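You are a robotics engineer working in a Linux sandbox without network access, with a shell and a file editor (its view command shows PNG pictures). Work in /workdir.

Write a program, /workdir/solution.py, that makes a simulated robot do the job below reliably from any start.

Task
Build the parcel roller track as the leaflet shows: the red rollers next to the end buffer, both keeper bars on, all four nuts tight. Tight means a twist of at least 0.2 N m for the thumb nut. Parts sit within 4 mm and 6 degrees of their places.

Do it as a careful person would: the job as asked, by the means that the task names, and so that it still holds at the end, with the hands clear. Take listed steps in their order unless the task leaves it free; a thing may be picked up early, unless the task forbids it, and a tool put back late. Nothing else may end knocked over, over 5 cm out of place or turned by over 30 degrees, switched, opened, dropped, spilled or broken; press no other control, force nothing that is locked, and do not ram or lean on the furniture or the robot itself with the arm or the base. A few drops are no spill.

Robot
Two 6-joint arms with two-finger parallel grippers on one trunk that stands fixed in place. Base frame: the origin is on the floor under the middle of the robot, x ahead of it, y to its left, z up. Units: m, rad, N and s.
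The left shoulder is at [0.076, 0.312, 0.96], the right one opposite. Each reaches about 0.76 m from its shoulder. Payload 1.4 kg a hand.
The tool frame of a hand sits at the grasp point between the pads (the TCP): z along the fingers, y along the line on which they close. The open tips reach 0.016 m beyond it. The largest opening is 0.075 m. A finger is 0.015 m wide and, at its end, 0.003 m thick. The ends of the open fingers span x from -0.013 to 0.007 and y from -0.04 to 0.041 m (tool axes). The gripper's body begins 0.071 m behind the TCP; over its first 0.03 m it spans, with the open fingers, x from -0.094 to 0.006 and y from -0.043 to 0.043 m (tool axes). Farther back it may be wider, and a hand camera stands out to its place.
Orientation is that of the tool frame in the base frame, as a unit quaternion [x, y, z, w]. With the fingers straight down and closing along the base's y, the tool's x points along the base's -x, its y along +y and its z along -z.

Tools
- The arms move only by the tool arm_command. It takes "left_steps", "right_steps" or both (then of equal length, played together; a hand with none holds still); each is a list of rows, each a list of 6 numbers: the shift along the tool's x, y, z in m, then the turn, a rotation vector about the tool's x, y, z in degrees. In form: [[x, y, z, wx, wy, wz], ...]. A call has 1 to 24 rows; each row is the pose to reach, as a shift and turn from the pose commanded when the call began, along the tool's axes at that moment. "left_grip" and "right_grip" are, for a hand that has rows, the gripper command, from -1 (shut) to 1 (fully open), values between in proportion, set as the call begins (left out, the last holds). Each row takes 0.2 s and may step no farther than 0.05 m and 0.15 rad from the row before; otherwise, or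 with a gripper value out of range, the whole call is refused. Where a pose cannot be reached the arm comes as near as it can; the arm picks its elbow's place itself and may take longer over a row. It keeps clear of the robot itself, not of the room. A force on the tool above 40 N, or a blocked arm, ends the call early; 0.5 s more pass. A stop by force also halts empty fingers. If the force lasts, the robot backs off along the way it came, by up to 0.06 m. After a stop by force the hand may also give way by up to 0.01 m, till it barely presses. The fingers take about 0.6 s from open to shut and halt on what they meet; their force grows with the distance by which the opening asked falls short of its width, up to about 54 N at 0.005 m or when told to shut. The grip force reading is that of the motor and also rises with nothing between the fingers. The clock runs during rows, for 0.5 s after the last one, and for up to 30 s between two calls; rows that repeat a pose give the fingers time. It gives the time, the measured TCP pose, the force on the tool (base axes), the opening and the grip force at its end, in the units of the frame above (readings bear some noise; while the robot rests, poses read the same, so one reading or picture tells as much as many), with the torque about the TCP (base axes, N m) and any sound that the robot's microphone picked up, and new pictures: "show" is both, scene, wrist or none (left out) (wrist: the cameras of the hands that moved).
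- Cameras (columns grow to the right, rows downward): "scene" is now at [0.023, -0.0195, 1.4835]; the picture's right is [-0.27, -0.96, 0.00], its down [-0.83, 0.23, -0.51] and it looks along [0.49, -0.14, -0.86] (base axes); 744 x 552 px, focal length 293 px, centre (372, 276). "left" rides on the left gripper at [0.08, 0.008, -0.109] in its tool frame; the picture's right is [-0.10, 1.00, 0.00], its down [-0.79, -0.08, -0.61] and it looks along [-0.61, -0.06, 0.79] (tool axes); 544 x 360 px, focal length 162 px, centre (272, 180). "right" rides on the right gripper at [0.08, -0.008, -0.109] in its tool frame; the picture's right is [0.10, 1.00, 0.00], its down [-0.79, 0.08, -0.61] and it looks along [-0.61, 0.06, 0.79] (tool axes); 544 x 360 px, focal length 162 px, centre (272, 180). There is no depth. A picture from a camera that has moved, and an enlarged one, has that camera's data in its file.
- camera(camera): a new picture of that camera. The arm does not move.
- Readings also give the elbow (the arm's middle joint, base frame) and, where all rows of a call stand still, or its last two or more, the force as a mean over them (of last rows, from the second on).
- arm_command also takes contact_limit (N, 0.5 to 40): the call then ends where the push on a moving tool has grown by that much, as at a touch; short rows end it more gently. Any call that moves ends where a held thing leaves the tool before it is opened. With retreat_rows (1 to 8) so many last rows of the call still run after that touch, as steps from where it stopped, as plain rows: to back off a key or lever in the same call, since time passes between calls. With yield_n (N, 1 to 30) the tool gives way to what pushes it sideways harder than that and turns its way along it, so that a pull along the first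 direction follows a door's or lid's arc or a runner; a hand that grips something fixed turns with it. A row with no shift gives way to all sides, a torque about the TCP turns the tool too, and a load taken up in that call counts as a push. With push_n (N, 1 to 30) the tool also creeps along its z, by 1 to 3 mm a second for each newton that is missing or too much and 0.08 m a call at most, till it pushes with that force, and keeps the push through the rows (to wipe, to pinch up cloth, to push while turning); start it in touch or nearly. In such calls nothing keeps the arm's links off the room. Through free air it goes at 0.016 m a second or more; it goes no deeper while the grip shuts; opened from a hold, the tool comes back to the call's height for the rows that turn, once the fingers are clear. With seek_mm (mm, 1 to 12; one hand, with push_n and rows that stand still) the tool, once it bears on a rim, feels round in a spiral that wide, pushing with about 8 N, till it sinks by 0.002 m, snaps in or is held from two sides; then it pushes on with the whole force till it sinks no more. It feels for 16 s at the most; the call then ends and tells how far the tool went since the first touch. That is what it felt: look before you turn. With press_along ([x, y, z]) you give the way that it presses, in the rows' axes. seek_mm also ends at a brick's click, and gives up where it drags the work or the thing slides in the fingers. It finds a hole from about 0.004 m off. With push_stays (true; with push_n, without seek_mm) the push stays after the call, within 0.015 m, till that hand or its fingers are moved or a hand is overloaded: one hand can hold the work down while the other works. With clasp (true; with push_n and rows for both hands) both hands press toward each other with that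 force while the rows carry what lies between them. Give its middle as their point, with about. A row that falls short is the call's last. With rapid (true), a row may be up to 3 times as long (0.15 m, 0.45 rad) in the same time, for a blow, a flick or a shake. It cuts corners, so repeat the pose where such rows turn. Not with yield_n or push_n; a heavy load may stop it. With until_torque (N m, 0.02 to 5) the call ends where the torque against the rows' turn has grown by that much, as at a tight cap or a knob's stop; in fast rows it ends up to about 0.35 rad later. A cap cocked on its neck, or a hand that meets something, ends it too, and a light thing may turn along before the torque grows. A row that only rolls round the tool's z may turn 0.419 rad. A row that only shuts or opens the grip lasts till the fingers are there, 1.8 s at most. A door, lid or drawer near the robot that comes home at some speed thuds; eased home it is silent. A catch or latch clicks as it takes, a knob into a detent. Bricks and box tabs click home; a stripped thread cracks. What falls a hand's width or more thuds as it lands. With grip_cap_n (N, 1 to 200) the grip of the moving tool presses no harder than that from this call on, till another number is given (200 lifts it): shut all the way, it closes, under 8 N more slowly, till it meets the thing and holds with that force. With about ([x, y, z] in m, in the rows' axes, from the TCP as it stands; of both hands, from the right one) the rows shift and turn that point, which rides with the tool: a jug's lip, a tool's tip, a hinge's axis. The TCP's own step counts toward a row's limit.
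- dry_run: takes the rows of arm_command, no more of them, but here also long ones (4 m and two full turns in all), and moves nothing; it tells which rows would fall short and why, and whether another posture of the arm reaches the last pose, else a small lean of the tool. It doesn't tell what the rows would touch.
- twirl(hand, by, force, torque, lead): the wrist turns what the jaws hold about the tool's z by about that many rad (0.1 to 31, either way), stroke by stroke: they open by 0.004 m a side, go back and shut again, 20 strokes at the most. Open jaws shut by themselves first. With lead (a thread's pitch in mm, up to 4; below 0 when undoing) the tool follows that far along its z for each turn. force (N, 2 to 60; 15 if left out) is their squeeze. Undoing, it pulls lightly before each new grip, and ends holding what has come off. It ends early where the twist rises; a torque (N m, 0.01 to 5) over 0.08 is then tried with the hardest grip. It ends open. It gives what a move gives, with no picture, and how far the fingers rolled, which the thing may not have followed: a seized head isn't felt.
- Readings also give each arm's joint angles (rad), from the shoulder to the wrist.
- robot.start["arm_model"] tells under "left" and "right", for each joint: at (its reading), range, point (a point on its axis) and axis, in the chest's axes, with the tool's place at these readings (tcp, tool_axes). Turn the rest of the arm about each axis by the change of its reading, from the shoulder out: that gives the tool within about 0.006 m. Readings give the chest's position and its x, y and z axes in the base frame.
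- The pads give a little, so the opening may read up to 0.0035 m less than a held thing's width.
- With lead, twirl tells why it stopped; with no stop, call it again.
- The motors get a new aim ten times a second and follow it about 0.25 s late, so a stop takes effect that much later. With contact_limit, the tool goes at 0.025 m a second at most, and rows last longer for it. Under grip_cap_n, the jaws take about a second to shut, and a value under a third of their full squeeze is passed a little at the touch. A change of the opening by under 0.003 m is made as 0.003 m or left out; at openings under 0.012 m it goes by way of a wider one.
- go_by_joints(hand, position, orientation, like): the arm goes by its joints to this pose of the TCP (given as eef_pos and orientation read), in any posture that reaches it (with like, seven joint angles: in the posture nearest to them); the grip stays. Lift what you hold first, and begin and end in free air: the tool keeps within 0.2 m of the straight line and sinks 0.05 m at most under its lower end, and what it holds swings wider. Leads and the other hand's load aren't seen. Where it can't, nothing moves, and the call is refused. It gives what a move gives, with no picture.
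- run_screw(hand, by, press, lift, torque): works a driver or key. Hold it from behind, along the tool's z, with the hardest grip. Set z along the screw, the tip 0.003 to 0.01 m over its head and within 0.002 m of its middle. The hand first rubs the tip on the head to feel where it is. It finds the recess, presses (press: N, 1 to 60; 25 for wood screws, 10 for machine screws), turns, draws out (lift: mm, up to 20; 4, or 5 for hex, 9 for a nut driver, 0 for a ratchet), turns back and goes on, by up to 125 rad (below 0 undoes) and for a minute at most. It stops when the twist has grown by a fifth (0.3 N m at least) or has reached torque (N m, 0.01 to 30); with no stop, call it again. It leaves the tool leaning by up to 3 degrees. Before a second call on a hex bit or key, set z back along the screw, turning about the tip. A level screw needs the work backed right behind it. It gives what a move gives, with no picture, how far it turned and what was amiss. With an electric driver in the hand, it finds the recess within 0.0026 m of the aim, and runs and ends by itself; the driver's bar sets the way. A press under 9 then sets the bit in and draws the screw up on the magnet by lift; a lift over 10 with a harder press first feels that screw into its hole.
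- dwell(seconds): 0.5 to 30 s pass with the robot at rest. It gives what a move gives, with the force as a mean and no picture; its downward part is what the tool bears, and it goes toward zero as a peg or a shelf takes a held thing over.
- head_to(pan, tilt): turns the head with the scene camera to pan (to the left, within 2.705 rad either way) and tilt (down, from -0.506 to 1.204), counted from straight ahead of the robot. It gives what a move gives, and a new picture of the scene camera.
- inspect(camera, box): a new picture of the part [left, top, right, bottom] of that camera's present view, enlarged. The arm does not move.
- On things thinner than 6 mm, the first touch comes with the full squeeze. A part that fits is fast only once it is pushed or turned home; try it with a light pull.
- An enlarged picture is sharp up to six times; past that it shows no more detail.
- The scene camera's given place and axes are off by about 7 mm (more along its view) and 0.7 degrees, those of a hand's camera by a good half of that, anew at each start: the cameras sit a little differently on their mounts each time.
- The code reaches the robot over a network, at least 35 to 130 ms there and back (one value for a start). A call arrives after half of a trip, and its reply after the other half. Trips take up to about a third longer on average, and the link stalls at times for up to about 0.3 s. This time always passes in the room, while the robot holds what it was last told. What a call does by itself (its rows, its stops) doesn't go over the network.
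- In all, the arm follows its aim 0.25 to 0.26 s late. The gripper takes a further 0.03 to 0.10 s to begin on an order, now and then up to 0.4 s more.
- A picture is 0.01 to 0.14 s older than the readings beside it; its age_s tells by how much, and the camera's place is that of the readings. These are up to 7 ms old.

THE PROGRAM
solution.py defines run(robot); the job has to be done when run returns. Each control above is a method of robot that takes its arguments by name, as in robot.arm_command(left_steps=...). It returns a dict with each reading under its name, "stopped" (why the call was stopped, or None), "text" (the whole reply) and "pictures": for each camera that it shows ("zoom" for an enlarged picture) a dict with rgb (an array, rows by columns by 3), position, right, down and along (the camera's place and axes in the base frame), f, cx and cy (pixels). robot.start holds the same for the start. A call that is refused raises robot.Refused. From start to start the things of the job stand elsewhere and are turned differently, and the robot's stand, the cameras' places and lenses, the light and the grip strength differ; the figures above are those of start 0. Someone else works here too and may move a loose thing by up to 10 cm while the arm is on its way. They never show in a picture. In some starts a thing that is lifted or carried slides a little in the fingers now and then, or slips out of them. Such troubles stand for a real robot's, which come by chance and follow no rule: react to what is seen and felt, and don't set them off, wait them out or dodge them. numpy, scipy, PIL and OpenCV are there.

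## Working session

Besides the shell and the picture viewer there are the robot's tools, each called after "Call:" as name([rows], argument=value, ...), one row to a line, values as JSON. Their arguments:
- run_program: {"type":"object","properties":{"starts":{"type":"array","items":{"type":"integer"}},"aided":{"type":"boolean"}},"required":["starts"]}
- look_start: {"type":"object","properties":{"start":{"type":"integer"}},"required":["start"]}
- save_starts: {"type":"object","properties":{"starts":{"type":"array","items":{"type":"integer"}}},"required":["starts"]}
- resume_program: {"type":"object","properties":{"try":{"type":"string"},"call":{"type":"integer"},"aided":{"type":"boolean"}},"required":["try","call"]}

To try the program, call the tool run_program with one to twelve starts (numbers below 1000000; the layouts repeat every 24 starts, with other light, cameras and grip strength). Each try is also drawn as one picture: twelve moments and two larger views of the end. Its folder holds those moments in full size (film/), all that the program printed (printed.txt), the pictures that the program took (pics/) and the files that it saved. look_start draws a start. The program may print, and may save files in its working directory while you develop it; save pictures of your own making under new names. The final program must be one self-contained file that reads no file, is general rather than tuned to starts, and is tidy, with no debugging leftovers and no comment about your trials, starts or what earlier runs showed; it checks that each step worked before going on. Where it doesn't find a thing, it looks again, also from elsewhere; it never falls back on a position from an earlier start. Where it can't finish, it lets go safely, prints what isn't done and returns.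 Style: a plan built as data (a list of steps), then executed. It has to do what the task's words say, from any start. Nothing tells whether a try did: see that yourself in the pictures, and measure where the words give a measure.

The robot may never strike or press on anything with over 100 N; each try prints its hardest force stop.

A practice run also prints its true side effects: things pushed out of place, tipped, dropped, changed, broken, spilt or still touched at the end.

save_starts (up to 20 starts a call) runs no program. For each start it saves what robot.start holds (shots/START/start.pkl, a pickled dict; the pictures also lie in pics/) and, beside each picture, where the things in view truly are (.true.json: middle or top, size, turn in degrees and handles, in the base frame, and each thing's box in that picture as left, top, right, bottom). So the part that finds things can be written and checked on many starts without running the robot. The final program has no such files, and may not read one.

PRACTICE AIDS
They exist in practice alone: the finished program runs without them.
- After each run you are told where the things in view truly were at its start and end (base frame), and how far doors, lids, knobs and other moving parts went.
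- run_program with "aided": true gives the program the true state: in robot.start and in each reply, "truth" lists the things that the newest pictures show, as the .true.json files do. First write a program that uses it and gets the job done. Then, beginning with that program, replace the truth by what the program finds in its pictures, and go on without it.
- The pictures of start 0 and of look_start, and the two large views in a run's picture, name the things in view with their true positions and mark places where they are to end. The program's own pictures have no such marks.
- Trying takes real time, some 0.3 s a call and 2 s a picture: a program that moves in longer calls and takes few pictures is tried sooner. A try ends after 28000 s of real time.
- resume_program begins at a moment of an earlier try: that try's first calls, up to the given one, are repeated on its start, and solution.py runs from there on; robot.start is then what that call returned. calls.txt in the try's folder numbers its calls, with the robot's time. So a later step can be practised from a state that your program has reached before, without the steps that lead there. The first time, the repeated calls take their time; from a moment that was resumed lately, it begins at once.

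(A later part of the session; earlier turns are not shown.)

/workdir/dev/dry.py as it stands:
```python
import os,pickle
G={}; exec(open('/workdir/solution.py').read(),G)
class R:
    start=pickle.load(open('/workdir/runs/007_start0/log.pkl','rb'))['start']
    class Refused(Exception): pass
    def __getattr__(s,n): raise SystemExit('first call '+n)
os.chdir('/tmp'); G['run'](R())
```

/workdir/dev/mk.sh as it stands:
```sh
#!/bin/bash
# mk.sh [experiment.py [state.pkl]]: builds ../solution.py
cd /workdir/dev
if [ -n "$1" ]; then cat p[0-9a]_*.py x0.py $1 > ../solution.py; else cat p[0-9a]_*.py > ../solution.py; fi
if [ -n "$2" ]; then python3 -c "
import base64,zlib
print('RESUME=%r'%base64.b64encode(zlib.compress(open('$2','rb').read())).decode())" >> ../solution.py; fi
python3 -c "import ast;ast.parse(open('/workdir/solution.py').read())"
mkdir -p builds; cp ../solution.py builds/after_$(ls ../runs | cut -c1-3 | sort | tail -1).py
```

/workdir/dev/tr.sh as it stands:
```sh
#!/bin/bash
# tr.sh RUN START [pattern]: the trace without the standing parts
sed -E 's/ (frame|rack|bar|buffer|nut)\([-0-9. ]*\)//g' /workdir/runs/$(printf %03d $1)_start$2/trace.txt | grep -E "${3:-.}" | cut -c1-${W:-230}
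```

Call:
resume_program(try="035_start105", call=303)

```text
start 105: the program ran to its end; ended at 566 s after 120 calls; force stops 0; side effects: track nut is still touched; picture: runs/046_start105/film.png
truly, at the start (base frame, m): steel roller middle [0.559, 0.232, 0.765], turned -64.0 degrees; steel roller middle [0.579, 0.191, 0.765], turned -64.0 degrees; steel roller middle [0.618, 0.11, 0.765], turned -64.0 degrees; steel roller middle [0.557, -0.475, 0.765], turned -82.0 degrees; steel roller middle [0.571, -0.564, 0.765], turned -82.0 degrees; steel roller middle [0.577, -0.608, 0.765], turned -82.0 degrees; brake roller middle [0.598, 0.151, 0.765], turned -64.0 degrees; brake roller middle [0.564, -0.519, 0.765], turned -82.0 degrees; keeper bar middle [0.351, -0.214, 0.748], turned -87.0 degrees; keeper bar middle [0.407, -0.196, 0.748], turned -92.0 degrees; end buffer middle [0.683, -0.304, 0.765], turned 177.0 degrees; thumb nut middle [0.443, 0.057, 0.749], turned 124.0 degrees; thumb nut middle [0.353, 0.118, 0.749], turned 38.0 degrees; thumb nut middle [0.413, -0.436, 0.749], turned -163.0 degrees; thumb nut middle [0.421, -0.553, 0.749], turned -8.0 degrees; pen tray middle [0.02, 0.586, 0.854], turned -44.0 degrees
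truly, at the end (base frame, m): steel roller middle [0.45, -0.089, 0.78], turned -90.0 degrees; steel roller middle [0.45, -0.134, 0.78], turned -90.0 degrees; steel roller middle [0.449, -0.044, 0.78], turned -90.0 degrees; steel roller middle [0.451, -0.268, 0.78], turned -90.0 degrees; steel roller middle [0.45, -0.179, 0.78], turned -90.0 degrees; steel roller middle [0.451, -0.224, 0.78], turned -90.0 degrees; brake roller middle [0.451, -0.313, 0.78], turned -90.0 degrees; brake roller middle [0.452, -0.358, 0.78], turned -90.0 degrees; keeper bar middle [0.525, -0.201, 0.793], turned -90.0 degrees; keeper bar middle [0.374, -0.202, 0.793], turned -90.0 degrees; end buffer middle [0.683, -0.304, 0.765], turned 177.0 degrees; thumb nut middle [0.443, 0.057, 0.749], turned 124.0 degrees; thumb nut middle [0.373, -0.015, 0.816], turned -1.0 degrees; thumb nut middle [0.404, -0.472, 0.749], turned -164.0 degrees; thumb nut middle [0.421, -0.553, 0.749], turned -8.0 degrees; track frame middle [0.449, -0.215, 0.777], turned -90.0 degrees
10 44.99999999999999 -135.0
-0.0 -0.0: 0.5 -0.7 5.9 | -0.4 -0.3 -1.4 | -0.9 0.4 -7.4 fr   0.5  -0.0
 0.0  0.0: -0.2 -1.0 8.0 | 0.1 -0.2 -2.2 | -0.7 0.4 -7.5 fr   0.7   0.2
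 0.8  1.3: 0.2 1.6 6.2 | 1.4 1.9 -0.4 | -0.0 1.7 -6.7 fr   0.6   0.3
 1.4  0.5: 3.0 -1.4 8.9 | 1.4 -0.3 12.2 | L | 0.0 1.6 2.1 | 1.1 2.0 0.2 | 1.5 1.5 0.4 | 2.2 2.3 0.4 | 1.6 2.2 -0.2 | 3.2 -1.6 14.0 | L | 1.0 0.0 4.1 | 2.0 0.2 0.5 | 2.0 0.3 0.4 | 2.3 0.7 0.4 | 2.1 0.6 0.2 | 1.3 2.6 10.8 | L | 0.8 0.1 7.5 | 1.0 1.8 -0.0 | 1.4 2.1 -0.3 | 2.4 2.7 0.1 | 0.8 2.2 0.0 | 3.2 -0.3 12.2 | L | 1.0 0.2 3.3 | 0.6 0.5 -1.2 | -0.4 0.6 -7.0 fr   0.6   0.5
-0.9  1.2: -1.5 1.7 1.7 | -0.1 0.8 -2.7 | -0.1 0.9 -6.4 fr   0.5   0.5
-1.5  0.3: -3.2 -0.7 2.4 | -2.5 -0.8 1.0 | -1.5 -0.2 -5.5 fr   0.4   0.6
 1.3 -0.7: 0.6 1.7 1.7 | 1.4 0.4 0.9 | 0.2 -1.1 0.5 | -0.5 -1.4 0.9 | -0.2 -1.1 0.4 | -0.0 2.4 6.5 | L | 2.6 -1.4 6.0 | -0.7 0.3 -5.3 | -0.5 -0.9 -5.3 | -0.3 -0.7 -5.6 fr  -0.2   0.8
-1.4  0.4: -2.1 -0.8 3.3 | -1.5 -1.6 1.0 | -2.8 0.7 -6.6 fr   0.6   0.4
G   3.8  -0.7  -1.5   2.9  11.5   0.2 room 0.020
```

```bash
cd /workdir/dev; export OMP_NUM_THREADS=1 OPENBLAS_NUM_THREADS=1; ./mk.sh e0.py; timeout 300 python3 dry.py 2>&1 | tail -3; df -h /workdir | tail -1; du -sh ../runs
```

```text
first call arm_command
/dev/vda        252G  3.8G   78G   5% /
2.1G	../runs
```

Call:
run_program(starts=[96,120,121,122,123,124,125,126,127,128,129,130])

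```text
start 96: the program ran to its end; ended at 1317 s after 703 calls; force stops 0; side effects: none; picture: runs/047_start96/film.png
truly, at the start (base frame, m): steel roller middle [0.572, 0.327, 0.765], turned -100.0 degrees; steel roller middle [0.564, 0.283, 0.765], turned -100.0 degrees; steel roller middle [0.549, 0.194, 0.765], turned -100.0 degrees; steel roller middle [0.611, -0.401, 0.765], turned -77.0 degrees; steel roller middle [0.632, -0.489, 0.765], turned -77.0 degrees; steel roller middle [0.642, -0.533, 0.765], turned -77.0 degrees; brake roller middle [0.556, 0.239, 0.765], turned -100.0 degrees; brake roller middle [0.622, -0.445, 0.765], turned -77.0 degrees; keeper bar middle [0.353, -0.084, 0.748], turned -93.0 degrees; keeper bar middle [0.412, -0.099, 0.748], turned -94.0 degrees; end buffer middle [0.677, -0.297, 0.765], turned -171.0 degrees; thumb nut middle [0.389, 0.169, 0.749], turned -17.0 degrees; thumb nut middle [0.402, 0.253, 0.749], turned -78.0 degrees; thumb nut middle [0.447, -0.409, 0.749], turned -70.0 degrees; thumb nut middle [0.382, -0.408, 0.749], turned -25.0 degrees; roller rest middle [0.56, 0.26, 0.754], turned -100.0 degrees
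truly, at the end (base frame, m): steel roller middle [0.487, -0.032, 0.78], turned -90.0 degrees; steel roller middle [0.487, 0.013, 0.78], turned -90.0 degrees; steel roller middle [0.486, 0.058, 0.78], turned -90.0 degrees; steel roller middle [0.488, -0.166, 0.78], turned -90.0 degrees; steel roller middle [0.487, -0.076, 0.78], turned -90.0 degrees; steel roller middle [0.487, -0.121, 0.78], turned -90.0 degrees; brake roller middle [0.487, -0.211, 0.78], turned -90.0 degrees; brake roller middle [0.488, -0.256, 0.78], turned -90.0 degrees; keeper bar middle [0.561, -0.098, 0.793], turned -90.0 degrees; keeper bar middle [0.411, -0.099, 0.793], turned -90.0 degrees; end buffer middle [0.486, -0.313, 0.795], turned 90.0 degrees; thumb nut middle [0.561, 0.088, 0.81], turned -69.0 degrees; thumb nut middle [0.411, 0.088, 0.81], turned -128.0 degrees; thumb nut middle [0.562, -0.286, 0.81], turned -95.0 degrees; thumb nut middle [0.412, -0.286, 0.81], turned -38.0 degrees; roller rest middle [0.621, -0.466, 0.754], turned -76.0 degrees
The track is built.

start 120: the program ran to its end; ended at 1259 s after 673 calls; force stops 0; side effects: none; picture: runs/047_start120/film.png
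truly, at the start (base frame, m): steel roller middle [0.572, 0.327, 0.765], turned -100.0 degrees; steel roller middle [0.564, 0.283, 0.765], turned -100.0 degrees; steel roller middle [0.549, 0.194, 0.765], turned -100.0 degrees; steel roller middle [0.611, -0.401, 0.765], turned -77.0 degrees; steel roller middle [0.632, -0.489, 0.765], turned -77.0 degrees; steel roller middle [0.642, -0.533, 0.765], turned -77.0 degrees; brake roller middle [0.556, 0.239, 0.765], turned -100.0 degrees; brake roller middle [0.622, -0.445, 0.765], turned -77.0 degrees; keeper bar middle [0.353, -0.084, 0.748], turned -93.0 degrees; keeper bar middle [0.412, -0.099, 0.748], turned -94.0 degrees; end buffer middle [0.677, -0.297, 0.765], turned -171.0 degrees; thumb nut middle [0.389, 0.169, 0.749], turned -17.0 degrees; thumb nut middle [0.402, 0.253, 0.749], turned -78.0 degrees; thumb nut middle [0.447, -0.409, 0.749], turned -70.0 degrees; thumb nut middle [0.382, -0.408, 0.749], turned -25.0 degrees; roller rest middle [0.56, 0.26, 0.754], turned -100.0 degrees
truly, at the end (base frame, m): steel roller middle [0.489, -0.031, 0.78], turned -90.0 degrees; steel roller middle [0.488, 0.014, 0.78], turned -90.0 degrees; steel roller middle [0.488, 0.059, 0.78], turned -90.0 degrees; steel roller middle [0.49, -0.166, 0.78], turned -90.0 degrees; steel roller middle [0.49, -0.075, 0.78], turned -90.0 degrees; steel roller middle [0.49, -0.12, 0.78], turned -90.0 degrees; brake roller middle [0.49, -0.211, 0.78], turned -90.0 degrees; brake roller middle [0.49, -0.255, 0.78], turned -90.0 degrees; keeper bar middle [0.564, -0.098, 0.793], turned -90.0 degrees; keeper bar middle [0.413, -0.099, 0.793], turned -90.0 degrees; end buffer middle [0.489, -0.313, 0.795], turned 91.0 degrees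; thumb nut middle [0.563, 0.089, 0.81], turned -56.0 degrees; thumb nut middle [0.413, 0.089, 0.81], turned -123.0 degrees; thumb nut middle [0.564, -0.285, 0.81], turned -95.0 degrees; thumb nut middle [0.414, -0.285, 0.81], turned -37.0 degrees; roller rest middle [0.62, -0.466, 0.754], turned -76.0 degrees
The track is built.

start 121: the program ran to its end; ended at 1315 s after 690 calls; force stops 0; side effects: none; picture: runs/047_start121/film.png
truly, at the start (base frame, m): steel roller middle [0.593, 0.346, 0.765], turned -117.0 degrees; steel roller middle [0.573, 0.306, 0.765], turned -117.0 degrees; steel roller middle [0.531, 0.227, 0.765], turned -117.0 degrees; steel roller middle [0.548, -0.374, 0.765], turned -107.0 degrees; steel roller middle [0.523, -0.461, 0.765], turned -107.0 degrees; steel roller middle [0.51, -0.504, 0.765], turned -107.0 degrees; brake roller middle [0.552, 0.267, 0.765], turned -117.0 degrees; brake roller middle [0.536, -0.418, 0.765], turned -107.0 degrees; keeper bar middle [0.354, -0.056, 0.748], turned -94.0 degrees; keeper bar middle [0.413, -0.003, 0.748], turned -93.0 degrees; end buffer middle [0.688, -0.217, 0.765], turned 158.0 degrees; thumb nut middle [0.346, 0.2, 0.749], turned 107.0 degrees; thumb nut middle [0.401, 0.269, 0.749], turned 10.0 degrees; thumb nut middle [0.367, -0.292, 0.749], turned -52.0 degrees; thumb nut middle [0.365, -0.364, 0.749], turned -110.0 degrees; roller rest middle [0.529, -0.438, 0.754], turned -107.0 degrees
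truly, at the end (base frame, m): steel roller middle [0.494, 0.109, 0.78], turned -90.0 degrees; steel roller middle [0.494, 0.064, 0.78], turned -90.0 degrees; steel roller middle [0.494, 0.019, 0.78], turned -90.0 degrees; steel roller middle [0.495, -0.116, 0.78], turned -89.0 degrees; steel roller middle [0.494, -0.026, 0.78], turned -90.0 degrees; steel roller middle [0.495, -0.071, 0.78], turned -89.0 degrees; brake roller middle [0.495, -0.206, 0.78], turned -90.0 degrees; brake roller middle [0.495, -0.161, 0.78], turned -90.0 degrees; keeper bar middle [0.568, -0.048, 0.793], turned -90.0 degrees; keeper bar middle [0.418, -0.049, 0.793], turned -90.0 degrees; end buffer middle [0.494, -0.263, 0.795], turned 90.0 degrees; thumb nut middle [0.418, 0.139, 0.81], turned 59.0 degrees; thumb nut middle [0.568, 0.139, 0.81], turned -24.0 degrees; thumb nut middle [0.569, -0.235, 0.81], turned -65.0 degrees; thumb nut middle [0.419, -0.235, 0.81], turned -121.0 degrees; roller rest middle [0.526, -0.438, 0.754], turned -106.0 degrees
The track is built.

start 122: the program ran to its end; ended at 1229 s after 678 calls; force stops 0; side effects: none; picture: runs/047_start122/film.png
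truly, at the start (base frame, m): steel roller middle [0.58, 0.366, 0.765], turned -120.0 degrees; steel roller middle [0.558, 0.327, 0.765], turned -120.0 degrees; steel roller middle [0.513, 0.249, 0.765], turned -120.0 degrees; steel roller middle [0.467, -0.366, 0.765], turned -60.0 degrees; steel roller middle [0.512, -0.444, 0.765], turned -60.0 degrees; steel roller middle [0.534, -0.483, 0.765], turned -60.0 degrees; brake roller middle [0.535, 0.288, 0.765], turned -120.0 degrees; brake roller middle [0.49, -0.405, 0.765], turned -60.0 degrees; keeper bar middle [0.367, -0.047, 0.748], turned -89.0 degrees; keeper bar middle [0.417, -0.056, 0.748], turned -91.0 degrees; end buffer middle [0.674, -0.075, 0.765], turned -170.0 degrees; thumb nut middle [0.363, 0.191, 0.749], turned 156.0 degrees; thumb nut middle [0.362, 0.27, 0.749], turned 88.0 degrees; thumb nut middle [0.348, -0.295, 0.749], turned 71.0 degrees; thumb nut middle [0.35, -0.393, 0.749], turned -159.0 degrees; roller rest middle [0.5, -0.424, 0.754], turned -60.0 degrees
truly, at the end (base frame, m): steel roller middle [0.477, 0.11, 0.78], turned -90.0 degrees; steel roller middle [0.478, 0.065, 0.78], turned -90.0 degrees; steel roller middle [0.478, 0.02, 0.78], turned -90.0 degrees; steel roller middle [0.478, -0.069, 0.78], turned -90.0 degrees; steel roller middle [0.478, -0.024, 0.78], turned -90.0 degrees; steel roller middle [0.479, -0.114, 0.78], turned -90.0 degrees; brake roller middle [0.479, -0.204, 0.78], turned -90.0 degrees; brake roller middle [0.478, -0.159, 0.78], turned -90.0 degrees; keeper bar middle [0.553, -0.047, 0.793], turned -90.0 degrees; keeper bar middle [0.402, -0.047, 0.793], turned -90.0 degrees; end buffer middle [0.478, -0.262, 0.795], turned -90.0 degrees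; thumb nut middle [0.551, 0.141, 0.81], turned 93.0 degrees; thumb nut middle [0.401, 0.14, 0.81], turned 51.0 degrees; thumb nut middle [0.403, -0.234, 0.81], turned 57.0 degrees; thumb nut middle [0.553, -0.233, 0.81], turned -175.0 degrees; roller rest middle [0.496, -0.422, 0.754], turned -60.0 degrees
red rollers to the buffer's end: the red is not where it was (49 of 110 edge points)
The track is built.

start 123: the program ran to its end; ended at 1310 s after 724 calls; force stops 0; side effects: none; picture: runs/047_start123/film.png
truly, at the start (base frame, m): steel roller middle [0.555, 0.28, 0.765], turned -86.0 degrees; steel roller middle [0.558, 0.235, 0.765], turned -86.0 degrees; steel roller middle [0.564, 0.145, 0.765], turned -86.0 degrees; steel roller middle [0.541, -0.417, 0.765], turned -84.0 degrees; steel roller middle [0.551, -0.506, 0.765], turned -84.0 degrees; steel roller middle [0.556, -0.551, 0.765], turned -84.0 degrees; brake roller middle [0.561, 0.19, 0.765], turned -86.0 degrees; brake roller middle [0.546, -0.461, 0.765], turned -84.0 degrees; keeper bar middle [0.355, -0.109, 0.748], turned -92.0 degrees; keeper bar middle [0.411, -0.085, 0.748], turned -87.0 degrees; end buffer middle [0.684, -0.266, 0.765], turned -42.0 degrees; thumb nut middle [0.353, 0.148, 0.749], turned -34.0 degrees; thumb nut middle [0.411, 0.238, 0.749], turned -30.0 degrees; thumb nut middle [0.383, -0.358, 0.749], turned -167.0 degrees; thumb nut middle [0.338, -0.452, 0.749], turned -140.0 degrees; roller rest middle [0.559, 0.212, 0.754], turned -86.0 degrees
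truly, at the end (base frame, m): steel roller middle [0.488, 0.058, 0.78], turned -90.0 degrees; steel roller middle [0.489, 0.013, 0.78], turned -90.0 degrees; steel roller middle [0.488, -0.032, 0.78], turned -90.0 degrees; steel roller middle [0.489, -0.167, 0.78], turned -90.0 degrees; steel roller middle [0.489, -0.121, 0.78], turned -90.0 degrees; steel roller middle [0.488, -0.077, 0.78], turned -90.0 degrees; brake roller middle [0.489, -0.256, 0.78], turned -90.0 degrees; brake roller middle [0.489, -0.211, 0.78], turned -90.0 degrees; keeper bar middle [0.563, -0.1, 0.793], turned -90.0 degrees; keeper bar middle [0.412, -0.1, 0.793], turned -90.0 degrees; end buffer middle [0.488, -0.314, 0.795], turned -89.0 degrees; thumb nut middle [0.412, 0.087, 0.81], turned -86.0 degrees; thumb nut middle [0.562, 0.088, 0.81], turned -78.0 degrees; thumb nut middle [0.563, -0.286, 0.81], turned 173.0 degrees; thumb nut middle [0.413, -0.287, 0.81], turned -173.0 degrees; roller rest middle [0.545, -0.482, 0.754], turned -83.0 degrees
The track is built.

start 124: the program ran to its end; ended at 1320 s after 707 calls; force stops 0; side effects: none; picture: runs/047_start124/film.png
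truly, at the start (base frame, m): steel roller middle [0.643, 0.319, 0.765], turned -93.0 degrees; steel roller middle [0.641, 0.274, 0.765], turned -93.0 degrees; steel roller middle [0.637, 0.184, 0.765], turned -93.0 degrees; steel roller middle [0.538, -0.397, 0.765], turned -96.0 degrees; steel roller middle [0.529, -0.486, 0.765], turned -96.0 degrees; steel roller middle [0.524, -0.531, 0.765], turned -96.0 degrees; brake roller middle [0.639, 0.229, 0.765], turned -93.0 degrees; brake roller middle [0.533, -0.442, 0.765], turned -96.0 degrees; keeper bar middle [0.367, -0.095, 0.748], turned -88.0 degrees; keeper bar middle [0.42, -0.109, 0.748], turned -90.0 degrees; end buffer middle [0.654, -0.372, 0.765], turned -175.0 degrees; thumb nut middle [0.446, 0.14, 0.749], turned 135.0 degrees; thumb nut middle [0.438, 0.247, 0.749], turned -96.0 degrees; thumb nut middle [0.376, -0.339, 0.749], turned -1.0 degrees; thumb nut middle [0.395, -0.449, 0.749], turned -5.0 degrees; roller rest middle [0.531, -0.463, 0.754], turned -96.0 degrees
truly, at the end (base frame, m): steel roller middle [0.475, -0.032, 0.78], turned -90.0 degrees; steel roller middle [0.474, 0.013, 0.78], turned -91.0 degrees; steel roller middle [0.475, 0.058, 0.78], turned -90.0 degrees; steel roller middle [0.474, -0.167, 0.78], turned -90.0 degrees; steel roller middle [0.474, -0.077, 0.78], turned -90.0 degrees; steel roller middle [0.474, -0.122, 0.78], turned -90.0 degrees; brake roller middle [0.474, -0.212, 0.78], turned -90.0 degrees; brake roller middle [0.474, -0.257, 0.78], turned -90.0 degrees; keeper bar middle [0.549, -0.099, 0.793], turned -90.0 degrees; keeper bar middle [0.398, -0.099, 0.793], turned -90.0 degrees; end buffer middle [0.472, -0.315, 0.795], turned 90.0 degrees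; thumb nut middle [0.549, 0.087, 0.81], turned 122.0 degrees; thumb nut middle [0.399, 0.088, 0.81], turned -143.0 degrees; thumb nut middle [0.547, -0.287, 0.81], turned -16.0 degrees; thumb nut middle [0.397, -0.286, 0.81], turned -27.0 degrees; roller rest middle [0.529, -0.463, 0.754], turned -96.0 degrees
clear the table before the frame: the nut is not where it was (0 of 68 edge points)
The track is built.

start 125: the program ran to its end; ended at 1287 s after 663 calls; force stops 0; side effects: none; picture: runs/047_start125/film.png
truly, at the start (base frame, m): steel roller middle [0.515, 0.314, 0.765], turned -66.0 degrees; steel roller middle [0.533, 0.273, 0.765], turned -66.0 degrees; steel roller middle [0.569, 0.191, 0.765], turned -66.0 degrees; steel roller middle [0.523, -0.393, 0.765], turned -95.0 degrees; steel roller middle [0.515, -0.483, 0.765], turned -95.0 degrees; steel roller middle [0.511, -0.528, 0.765], turned -95.0 degrees; brake roller middle [0.551, 0.232, 0.765], turned -66.0 degrees; brake roller middle [0.519, -0.438, 0.765], turned -95.0 degrees; keeper bar middle [0.343, -0.112, 0.748], turned -92.0 degrees; keeper bar middle [0.401, -0.102, 0.748], turned -89.0 degrees; end buffer middle [0.648, -0.228, 0.765], turned -2.0 degrees; thumb nut middle [0.353, 0.12, 0.749], turned 102.0 degrees; thumb nut middle [0.354, 0.187, 0.749], turned -147.0 degrees; thumb nut middle [0.364, -0.354, 0.749], turned 54.0 degrees; thumb nut middle [0.356, -0.407, 0.749], turned 1.0 degrees; roller rest middle [0.542, 0.252, 0.754], turned -66.0 degrees
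truly, at the end (base frame, m): steel roller middle [0.484, 0.059, 0.78], turned -90.0 degrees; steel roller middle [0.484, -0.031, 0.78], turned -90.0 degrees; steel roller middle [0.484, 0.014, 0.78], turned -90.0 degrees; steel roller middle [0.485, -0.121, 0.78], turned -90.0 degrees; steel roller middle [0.485, -0.076, 0.78], turned -89.0 degrees; steel roller middle [0.485, -0.166, 0.78], turned -89.0 degrees; brake roller middle [0.486, -0.256, 0.78], turned -89.0 degrees; brake roller middle [0.486, -0.211, 0.78], turned -90.0 degrees; keeper bar middle [0.559, -0.099, 0.793], turned -90.0 degrees; keeper bar middle [0.408, -0.099, 0.793], turned -90.0 degrees; end buffer middle [0.484, -0.314, 0.795], turned -90.0 degrees; thumb nut middle [0.558, 0.089, 0.81], turned 67.0 degrees; thumb nut middle [0.408, 0.088, 0.81], turned 173.0 degrees; thumb nut middle [0.41, -0.286, 0.81], turned 34.0 degrees; thumb nut middle [0.56, -0.285, 0.81], turned -26.0 degrees; roller rest middle [0.514, -0.458, 0.754], turned -95.0 degrees
The track is built.

start 126: the program ran to its end; ended at 1299 s after 696 calls; force stops 0; side effects: none; picture: runs/047_start126/film.png
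truly, at the start (base frame, m): steel roller middle [0.6, 0.372, 0.765], turned -109.0 degrees; steel roller middle [0.585, 0.33, 0.765], turned -109.0 degrees; steel roller middle [0.556, 0.245, 0.765], turned -109.0 degrees; steel roller middle [0.572, -0.344, 0.765], turned -88.0 degrees; steel roller middle [0.575, -0.433, 0.765], turned -88.0 degrees; steel roller middle [0.577, -0.478, 0.765], turned -88.0 degrees; brake roller middle [0.571, 0.287, 0.765], turned -109.0 degrees; brake roller middle [0.573, -0.389, 0.765], turned -88.0 degrees; keeper bar middle [0.356, -0.062, 0.748], turned -95.0 degrees; keeper bar middle [0.412, -0.058, 0.748], turned -88.0 degrees; end buffer middle [0.703, -0.146, 0.765], turned -6.0 degrees; thumb nut middle [0.442, 0.208, 0.749], turned -86.0 degrees; thumb nut middle [0.37, 0.277, 0.749], turned -139.0 degrees; thumb nut middle [0.424, -0.315, 0.749], turned 51.0 degrees; thumb nut middle [0.339, -0.298, 0.749], turned -133.0 degrees; roller rest middle [0.574, -0.41, 0.754], turned -88.0 degrees
truly, at the end (base frame, m): steel roller middle [0.481, 0.109, 0.78], turned -90.0 degrees; steel roller middle [0.481, 0.064, 0.78], turned -90.0 degrees; steel roller middle [0.481, 0.019, 0.78], turned -90.0 degrees; steel roller middle [0.483, -0.116, 0.78], turned -89.0 degrees; steel roller middle [0.482, -0.071, 0.78], turned -89.0 degrees; steel roller middle [0.481, -0.026, 0.78], turned -90.0 degrees; brake roller middle [0.483, -0.206, 0.78], turned -90.0 degrees; brake roller middle [0.483, -0.161, 0.78], turned -89.0 degrees; keeper bar middle [0.556, -0.048, 0.793], turned -90.0 degrees; keeper bar middle [0.405, -0.05, 0.793], turned -90.0 degrees; end buffer middle [0.482, -0.263, 0.795], turned 90.0 degrees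; thumb nut middle [0.554, 0.139, 0.81], turned -116.0 degrees; thumb nut middle [0.404, 0.138, 0.81], turned 175.0 degrees; thumb nut middle [0.557, -0.235, 0.81], turned 33.0 degrees; thumb nut middle [0.407, -0.236, 0.81], turned -145.0 degrees; roller rest middle [0.57, -0.41, 0.754], turned -87.0 degrees
The track is built.

start 127: the program ran to its end; ended at 1253 s after 648 calls; force stops 0; side effects: none; picture: runs/047_start127/film.png
truly, at the start (base frame, m): steel roller middle [0.608, 0.296, 0.765], turned -123.0 degrees; steel roller middle [0.583, 0.259, 0.765], turned -123.0 degrees; steel roller middle [0.534, 0.183, 0.765], turned -123.0 degrees; steel roller middle [0.581, -0.426, 0.765], turned -111.0 degrees; steel roller middle [0.549, -0.511, 0.765], turned -111.0 degrees; steel roller middle [0.533, -0.553, 0.765], turned -111.0 degrees; brake roller middle [0.559, 0.221, 0.765], turned -123.0 degrees; brake roller middle [0.565, -0.469, 0.765], turned -111.0 degrees; keeper bar middle [0.354, -0.064, 0.748], turned -91.0 degrees; keeper bar middle [0.405, -0.089, 0.748], turned -91.0 degrees; end buffer middle [0.714, -0.31, 0.765], turned 175.0 degrees; thumb nut middle [0.413, 0.148, 0.749], turned -28.0 degrees; thumb nut middle [0.4, 0.208, 0.749], turned 19.0 degrees; thumb nut middle [0.413, -0.336, 0.749], turned -46.0 degrees; thumb nut middle [0.356, -0.404, 0.749], turned 15.0 degrees; roller rest middle [0.557, -0.489, 0.754], turned -111.0 degrees
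truly, at the end (base frame, m): steel roller middle [0.483, 0.06, 0.78], turned -90.0 degrees; steel roller middle [0.484, 0.015, 0.78], turned -89.0 degrees; steel roller middle [0.485, -0.03, 0.78], turned -89.0 degrees; steel roller middle [0.486, -0.12, 0.78], turned -89.0 degrees; steel roller middle [0.486, -0.164, 0.78], turned -89.0 degrees; steel roller middle [0.485, -0.075, 0.78], turned -89.0 degrees; brake roller middle [0.487, -0.254, 0.78], turned -89.0 degrees; brake roller middle [0.487, -0.21, 0.78], turned -89.0 degrees; keeper bar middle [0.56, -0.097, 0.793], turned -89.0 degrees; keeper bar middle [0.409, -0.098, 0.793], turned -90.0 degrees; end buffer middle [0.485, -0.312, 0.795], turned -90.0 degrees; thumb nut middle [0.557, 0.09, 0.81], turned -56.0 degrees; thumb nut middle [0.407, 0.089, 0.81], turned -28.0 degrees; thumb nut middle [0.561, -0.284, 0.81], turned -63.0 degrees; thumb nut middle [0.411, -0.285, 0.81], turned -6.0 degrees; pen tray middle [0.02, 0.686, 0.854], turned -44.0 degrees
The track is built.

start 128: the program ran to its end; ended at 1243 s after 681 calls; force stops 0; side effects: none; picture: runs/047_start128/film.png
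truly, at the start (base frame, m): steel roller middle [0.519, 0.231, 0.765], turned -81.0 degrees; steel roller middle [0.526, 0.187, 0.765], turned -81.0 degrees; steel roller middle [0.54, 0.098, 0.765], turned -81.0 degrees; steel roller middle [0.557, -0.435, 0.765], turned -95.0 degrees; steel roller middle [0.549, -0.524, 0.765], turned -95.0 degrees; steel roller middle [0.545, -0.569, 0.765], turned -95.0 degrees; brake roller middle [0.533, 0.142, 0.765], turned -81.0 degrees; brake roller middle [0.553, -0.48, 0.765], turned -95.0 degrees; keeper bar middle [0.346, -0.087, 0.748], turned -90.0 degrees; keeper bar middle [0.39, -0.172, 0.748], turned -93.0 degrees; end buffer middle [0.659, -0.325, 0.765], turned 14.0 degrees; thumb nut middle [0.401, 0.102, 0.749], turned 115.0 degrees; thumb nut middle [0.362, 0.19, 0.749], turned -5.0 degrees; thumb nut middle [0.371, -0.417, 0.749], turned 22.0 degrees; thumb nut middle [0.376, -0.519, 0.749], turned 37.0 degrees; roller rest middle [0.551, -0.501, 0.754], turned -95.0 degrees
truly, at the end (base frame, m): steel roller middle [0.464, 0.007, 0.78], turned -90.0 degrees; steel roller middle [0.464, -0.038, 0.78], turned -90.0 degrees; steel roller middle [0.463, -0.083, 0.78], turned -90.0 degrees; steel roller middle [0.463, -0.217, 0.78], turned -90.0 degrees; steel roller middle [0.464, -0.127, 0.78], turned -90.0 degrees; steel roller middle [0.464, -0.172, 0.78], turned -90.0 degrees; brake roller middle [0.463, -0.262, 0.78], turned -90.0 degrees; brake roller middle [0.464, -0.307, 0.78], turned -90.0 degrees; keeper bar middle [0.539, -0.15, 0.793], turned -90.0 degrees; keeper bar middle [0.387, -0.151, 0.793], turned -90.0 degrees; end buffer middle [0.462, -0.365, 0.795], turned -90.0 degrees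; thumb nut middle [0.538, 0.037, 0.81], turned 58.0 degrees; thumb nut middle [0.388, 0.037, 0.81], turned -54.0 degrees; thumb nut middle [0.388, -0.337, 0.81], turned -6.0 degrees; thumb nut middle [0.538, -0.337, 0.81], turned -3.0 degrees; roller rest middle [0.548, -0.501, 0.754], turned -95.0 degrees
thumb nut 1 on and tight: the nut is not where it was (0 of 60 edge points)
The track is built.

start 129: the program ran to its end; ended at 1358 s after 728 calls; force stops 0; side effects: none; picture: runs/047_start129/film.png
truly, at the start (base frame, m): steel roller middle [0.559, 0.232, 0.765], turned -64.0 degrees; steel roller middle [0.579, 0.191, 0.765], turned -64.0 degrees; steel roller middle [0.618, 0.11, 0.765], turned -64.0 degrees; steel roller middle [0.557, -0.475, 0.765], turned -82.0 degrees; steel roller middle [0.571, -0.564, 0.765], turned -82.0 degrees; steel roller middle [0.577, -0.608, 0.765], turned -82.0 degrees; brake roller middle [0.598, 0.151, 0.765], turned -64.0 degrees; brake roller middle [0.564, -0.519, 0.765], turned -82.0 degrees; keeper bar middle [0.351, -0.214, 0.748], turned -87.0 degrees; keeper bar middle [0.407, -0.196, 0.748], turned -92.0 degrees; end buffer middle [0.683, -0.304, 0.765], turned 177.0 degrees; thumb nut middle [0.443, 0.057, 0.749], turned 124.0 degrees; thumb nut middle [0.353, 0.118, 0.749], turned 38.0 degrees; thumb nut middle [0.413, -0.436, 0.749], turned -163.0 degrees; thumb nut middle [0.421, -0.553, 0.749], turned -8.0 degrees; roller rest middle [0.589, 0.17, 0.754], turned -64.0 degrees
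truly, at the end (base frame, m): steel roller middle [0.439, -0.088, 0.78], turned -91.0 degrees; steel roller middle [0.438, -0.134, 0.78], turned -91.0 degrees; steel roller middle [0.439, -0.044, 0.78], turned -91.0 degrees; steel roller middle [0.436, -0.268, 0.78], turned -91.0 degrees; steel roller middle [0.438, -0.178, 0.78], turned -91.0 degrees; steel roller middle [0.437, -0.224, 0.78], turned -91.0 degrees; brake roller middle [0.435, -0.314, 0.78], turned -91.0 degrees; brake roller middle [0.435, -0.358, 0.78], turned -91.0 degrees; keeper bar middle [0.511, -0.202, 0.793], turned -91.0 degrees; keeper bar middle [0.36, -0.2, 0.793], turned -91.0 degrees; end buffer middle [0.432, -0.416, 0.795], turned -91.0 degrees; thumb nut middle [0.514, -0.015, 0.81], turned 60.0 degrees; thumb nut middle [0.364, -0.013, 0.81], turned -20.0 degrees; thumb nut middle [0.358, -0.387, 0.81], turned 157.0 degrees; thumb nut middle [0.508, -0.389, 0.81], turned -47.0 degrees; pen tray middle [0.02, 0.586, 0.854], turned -44.0 degrees
thumb nut 1 on and tight: the nut is not where it was (29 of 64 edge points)
thumb nut 1 on and tight: the nut is not where it was (27 of 66 edge points)
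thumb nut 1 on and tight: the nut is not where it was (31 of 67 edge points)
The track is built.

start 130: the program ran to its end; ended at 1257 s after 670 calls; force stops 0; side effects: none; picture: runs/047_start130/film.png
truly, at the start (base frame, m): steel roller middle [0.542, 0.386, 0.765], turned -94.0 degrees; steel roller middle [0.538, 0.342, 0.765], turned -94.0 degrees; steel roller middle [0.532, 0.252, 0.765], turned -94.0 degrees; steel roller middle [0.624, -0.323, 0.765], turned -104.0 degrees; steel roller middle [0.602, -0.41, 0.765], turned -104.0 degrees; steel roller middle [0.591, -0.454, 0.765], turned -104.0 degrees; brake roller middle [0.535, 0.297, 0.765], turned -94.0 degrees; brake roller middle [0.613, -0.367, 0.765], turned -104.0 degrees; keeper bar middle [0.357, 0.029, 0.748], turned -91.0 degrees; keeper bar middle [0.416, -0.013, 0.748], turned -88.0 degrees; end buffer middle [0.692, -0.178, 0.765], turned -146.0 degrees; thumb nut middle [0.343, 0.269, 0.749], turned -44.0 degrees; thumb nut middle [0.415, 0.307, 0.749], turned 15.0 degrees; thumb nut middle [0.369, -0.265, 0.749], turned -112.0 degrees; thumb nut middle [0.433, -0.259, 0.749], turned 9.0 degrees; roller rest middle [0.537, 0.318, 0.754], turned -94.0 degrees
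truly, at the end (base frame, m): steel roller middle [0.484, 0.068, 0.78], turned -90.0 degrees; steel roller middle [0.484, 0.113, 0.78], turned -90.0 degrees; steel roller middle [0.484, 0.158, 0.78], turned -90.0 degrees; steel roller middle [0.483, -0.066, 0.78], turned -90.0 degrees; steel roller middle [0.483, 0.024, 0.78], turned -90.0 degrees; steel roller middle [0.484, -0.022, 0.78], turned -90.0 degrees; brake roller middle [0.482, -0.111, 0.78], turned -90.0 degrees; brake roller middle [0.483, -0.156, 0.78], turned -90.0 degrees; keeper bar middle [0.558, 0.001, 0.793], turned -90.0 degrees; keeper bar middle [0.407, 0.001, 0.793], turned -90.0 degrees; end buffer middle [0.481, -0.214, 0.795], turned 90.0 degrees; thumb nut middle [0.408, 0.188, 0.81], turned -86.0 degrees; thumb nut middle [0.558, 0.188, 0.81], turned -35.0 degrees; thumb nut middle [0.407, -0.186, 0.81], turned -117.0 degrees; thumb nut middle [0.557, -0.186, 0.81], turned 62.0 degrees; roller rest middle [0.534, 0.318, 0.754], turned -94.0 degrees
thumb nut 2 on and tight: the nut is not where it was (0 of 61 edge points)
The track is built.
```

```bash
cd /workdir/dev; export OMP_NUM_THREADS=1 OPENBLAS_NUM_THREADS=1; python3 t_att.py 47 | cut -c1-200; for s in 122 129; do ./tr.sh 47 $s | grep -B4 -A1 TROUBLE; done; grep -h twist ../runs/047_*/trace.txt | awk '{print $4,$5,$7,$9}' | tr '\n' ';'
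```

```text
near keeper bar 1 1 1 1 1 1 1 1 1 1 1 1  mean dur 33
far keeper bar 1 2 1 4 1 2 2 1 2 1 1 2  mean dur 38
thumb nut 1 on and tight 1 2 2 2 2 1 1 1 1! 1!!! 2 2  mean dur 219
thumb nut 2 on and tight 1 1 1 1 1 1 1 1 1 1 1! 1  mean dur 212
thumb nut 3 on and tight 1 1 1 1 1 1 2 2 2 1 1 1  mean dur 249
thumb nut 4 on and tight 1 1 1 1 1 1 1 2 1 1 1 1  mean dur 222
end buffer 1 1 1 1 1 1 4 1 1 1 1 1  mean dur 45
  44   61.0   taken [  0.0  -1.3   0.4   0.1   0.2   0.2] 0.0270
  47   67.5   look r[ -0.3   0.7   0.6  -0.4   0.4  -0.2] frame 54/166 rack 182/229 steel 88/110 red 86/121[ -2.0   0.6   3.2   0.0  -0.3   0.0]
  51   71.7   let go red [ -0.2  -0.1  -1.3   0.2  -0.1   0.0] F [-0.4  1.  -1. ]
  54   73.8   look r[  0.2   0.1   0.3  -0.3  -0.4  -0.1] frame 51/169 rack 193/249 red 49/110
  54   73.8 TROUBLE the red is not where it was (49 of 110 edge points)
  54   73.8 MARK free hands
 288  377.6   miss   1.0  -0.7   6.5 F [-1.7  2.6  2.5]
 288  377.6   let go nut 
 291  379.4   look l[  0.4  -0.2  -0.6  -0.0   0.0  -0.0] frame 49/97 rack 183/190 bar 74/106 bar 13/16 nut 49/63
 296  387.3   look l[ -0.4   0.3  -0.4  -0.6  -1.0  -0.0] frame 159/189 rack 0/0 bar 78/91 bar 170/181 nut 29/64
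 296  387.3 TROUBLE the nut is not where it was (29 of 64 edge points)
 296  387.3 MARK free hands
 300  395.0 survey missing [] | load ste red ste ste ste ste red ste bar bar nut
 302  402.1   look l[ -0.3  -0.1   1.4   0.4   0.7   0.2] frame 57/114 bar 81/122 bar 54/59 nut 49/51 rack 207/213
 308  411.7   look l[  0.1   0.1  -1.6  -0.4  -0.8  -0.0] frame 155/180 bar 93/109 bar 167/174 nut 27/66 rack 0/0
 308  411.7 TROUBLE the nut is not where it was (27 of 66 edge points)
 308  411.7 MARK free hands
 312  419.6 survey missing [] | load ste red ste ste ste ste red ste bar bar nut
 314  426.9   look l[ -0.5  -0.5   1.2   0.4   0.8  -0.1] frame 67/119 bar 84/130 bar 51/54 nut 48/53 rack 219/225
 320  434.9   look l[  0.4   0.7  -0.7  -0.5  -0.7   0.0] frame 164/189 bar 77/92 bar 169/176 nut 31/67 rack 0/0
 320  434.9 TROUBLE the nut is not where it was (31 of 67 edge points)
 320  434.9 MARK free hands
True 0.51 0.49 0.8;True 0.5 0.47 -0.3;True 0.54 0.49 0.2;True 0.63 0.47 0.2;True 0.58 0.49 0.6;True 0.57 0.48 -0.4;True 0.57 0.48 0.0;False 0.07 0.47 2.9;True 0.62 0.47 0.3;True 0.53 0.48 0.6;True 0.59 0.47 -0.6;True 0.6 0.49 0.2;True 0.63 0.47 0.0;True 0.66 0.49 0.8;False 0.47 0.48 -0.7;True 0.63 0.48 -0.8;True 0.62 0.48 0.2;True 0.5 0.49 0.2;True 0.65 0.48 0.6;True 0.54 0.48 -0.3;True 0.61 0.47 0.2;True 0.53 0.47 -0.1;True 0.46 0.44 0.8;True 0.53 0.49 -0.3;True 0.5 0.48 0.2;True 0.79 0.47 0.2;True 0.61 0.49 0.9;True 0.51 0.47 -0.1;True 0.53 0.47 0.1;True 0.57 0.45 0.3;True 0.51 0.47 0.8;True 0.56 0.49 -0.5;True 0.53 0.49 0.1;True 0.59 0.48 0.1;True 0.54 0.50 1.1;True 0.6 0.47 0.0;False 0.34 0.47 0.0;True 0.65 0.47 0.0;True 0.57 0.48 0.0;True 0.59 0.48 0.9;True 0.56 0.48 0.2;False 0.46 0.49 0.4;True 0.84 0.49 0.3;True 0.52 0.48 -0.2;True 0.55 0.48 0.8;True 0.49 0.48 -0.4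;False 0.31 0.47 0.2;True 0.79 0.47 -0.0;True 0.49 0.48 1.0;True 0.5 0.47 0.9;True 0.49 0.47 -0.5;False 0.09 0.48 2.1;False 0.4 0.48 0.5;True 0.53 0.48 0.5;True 0.58 0.46 0.2;
```

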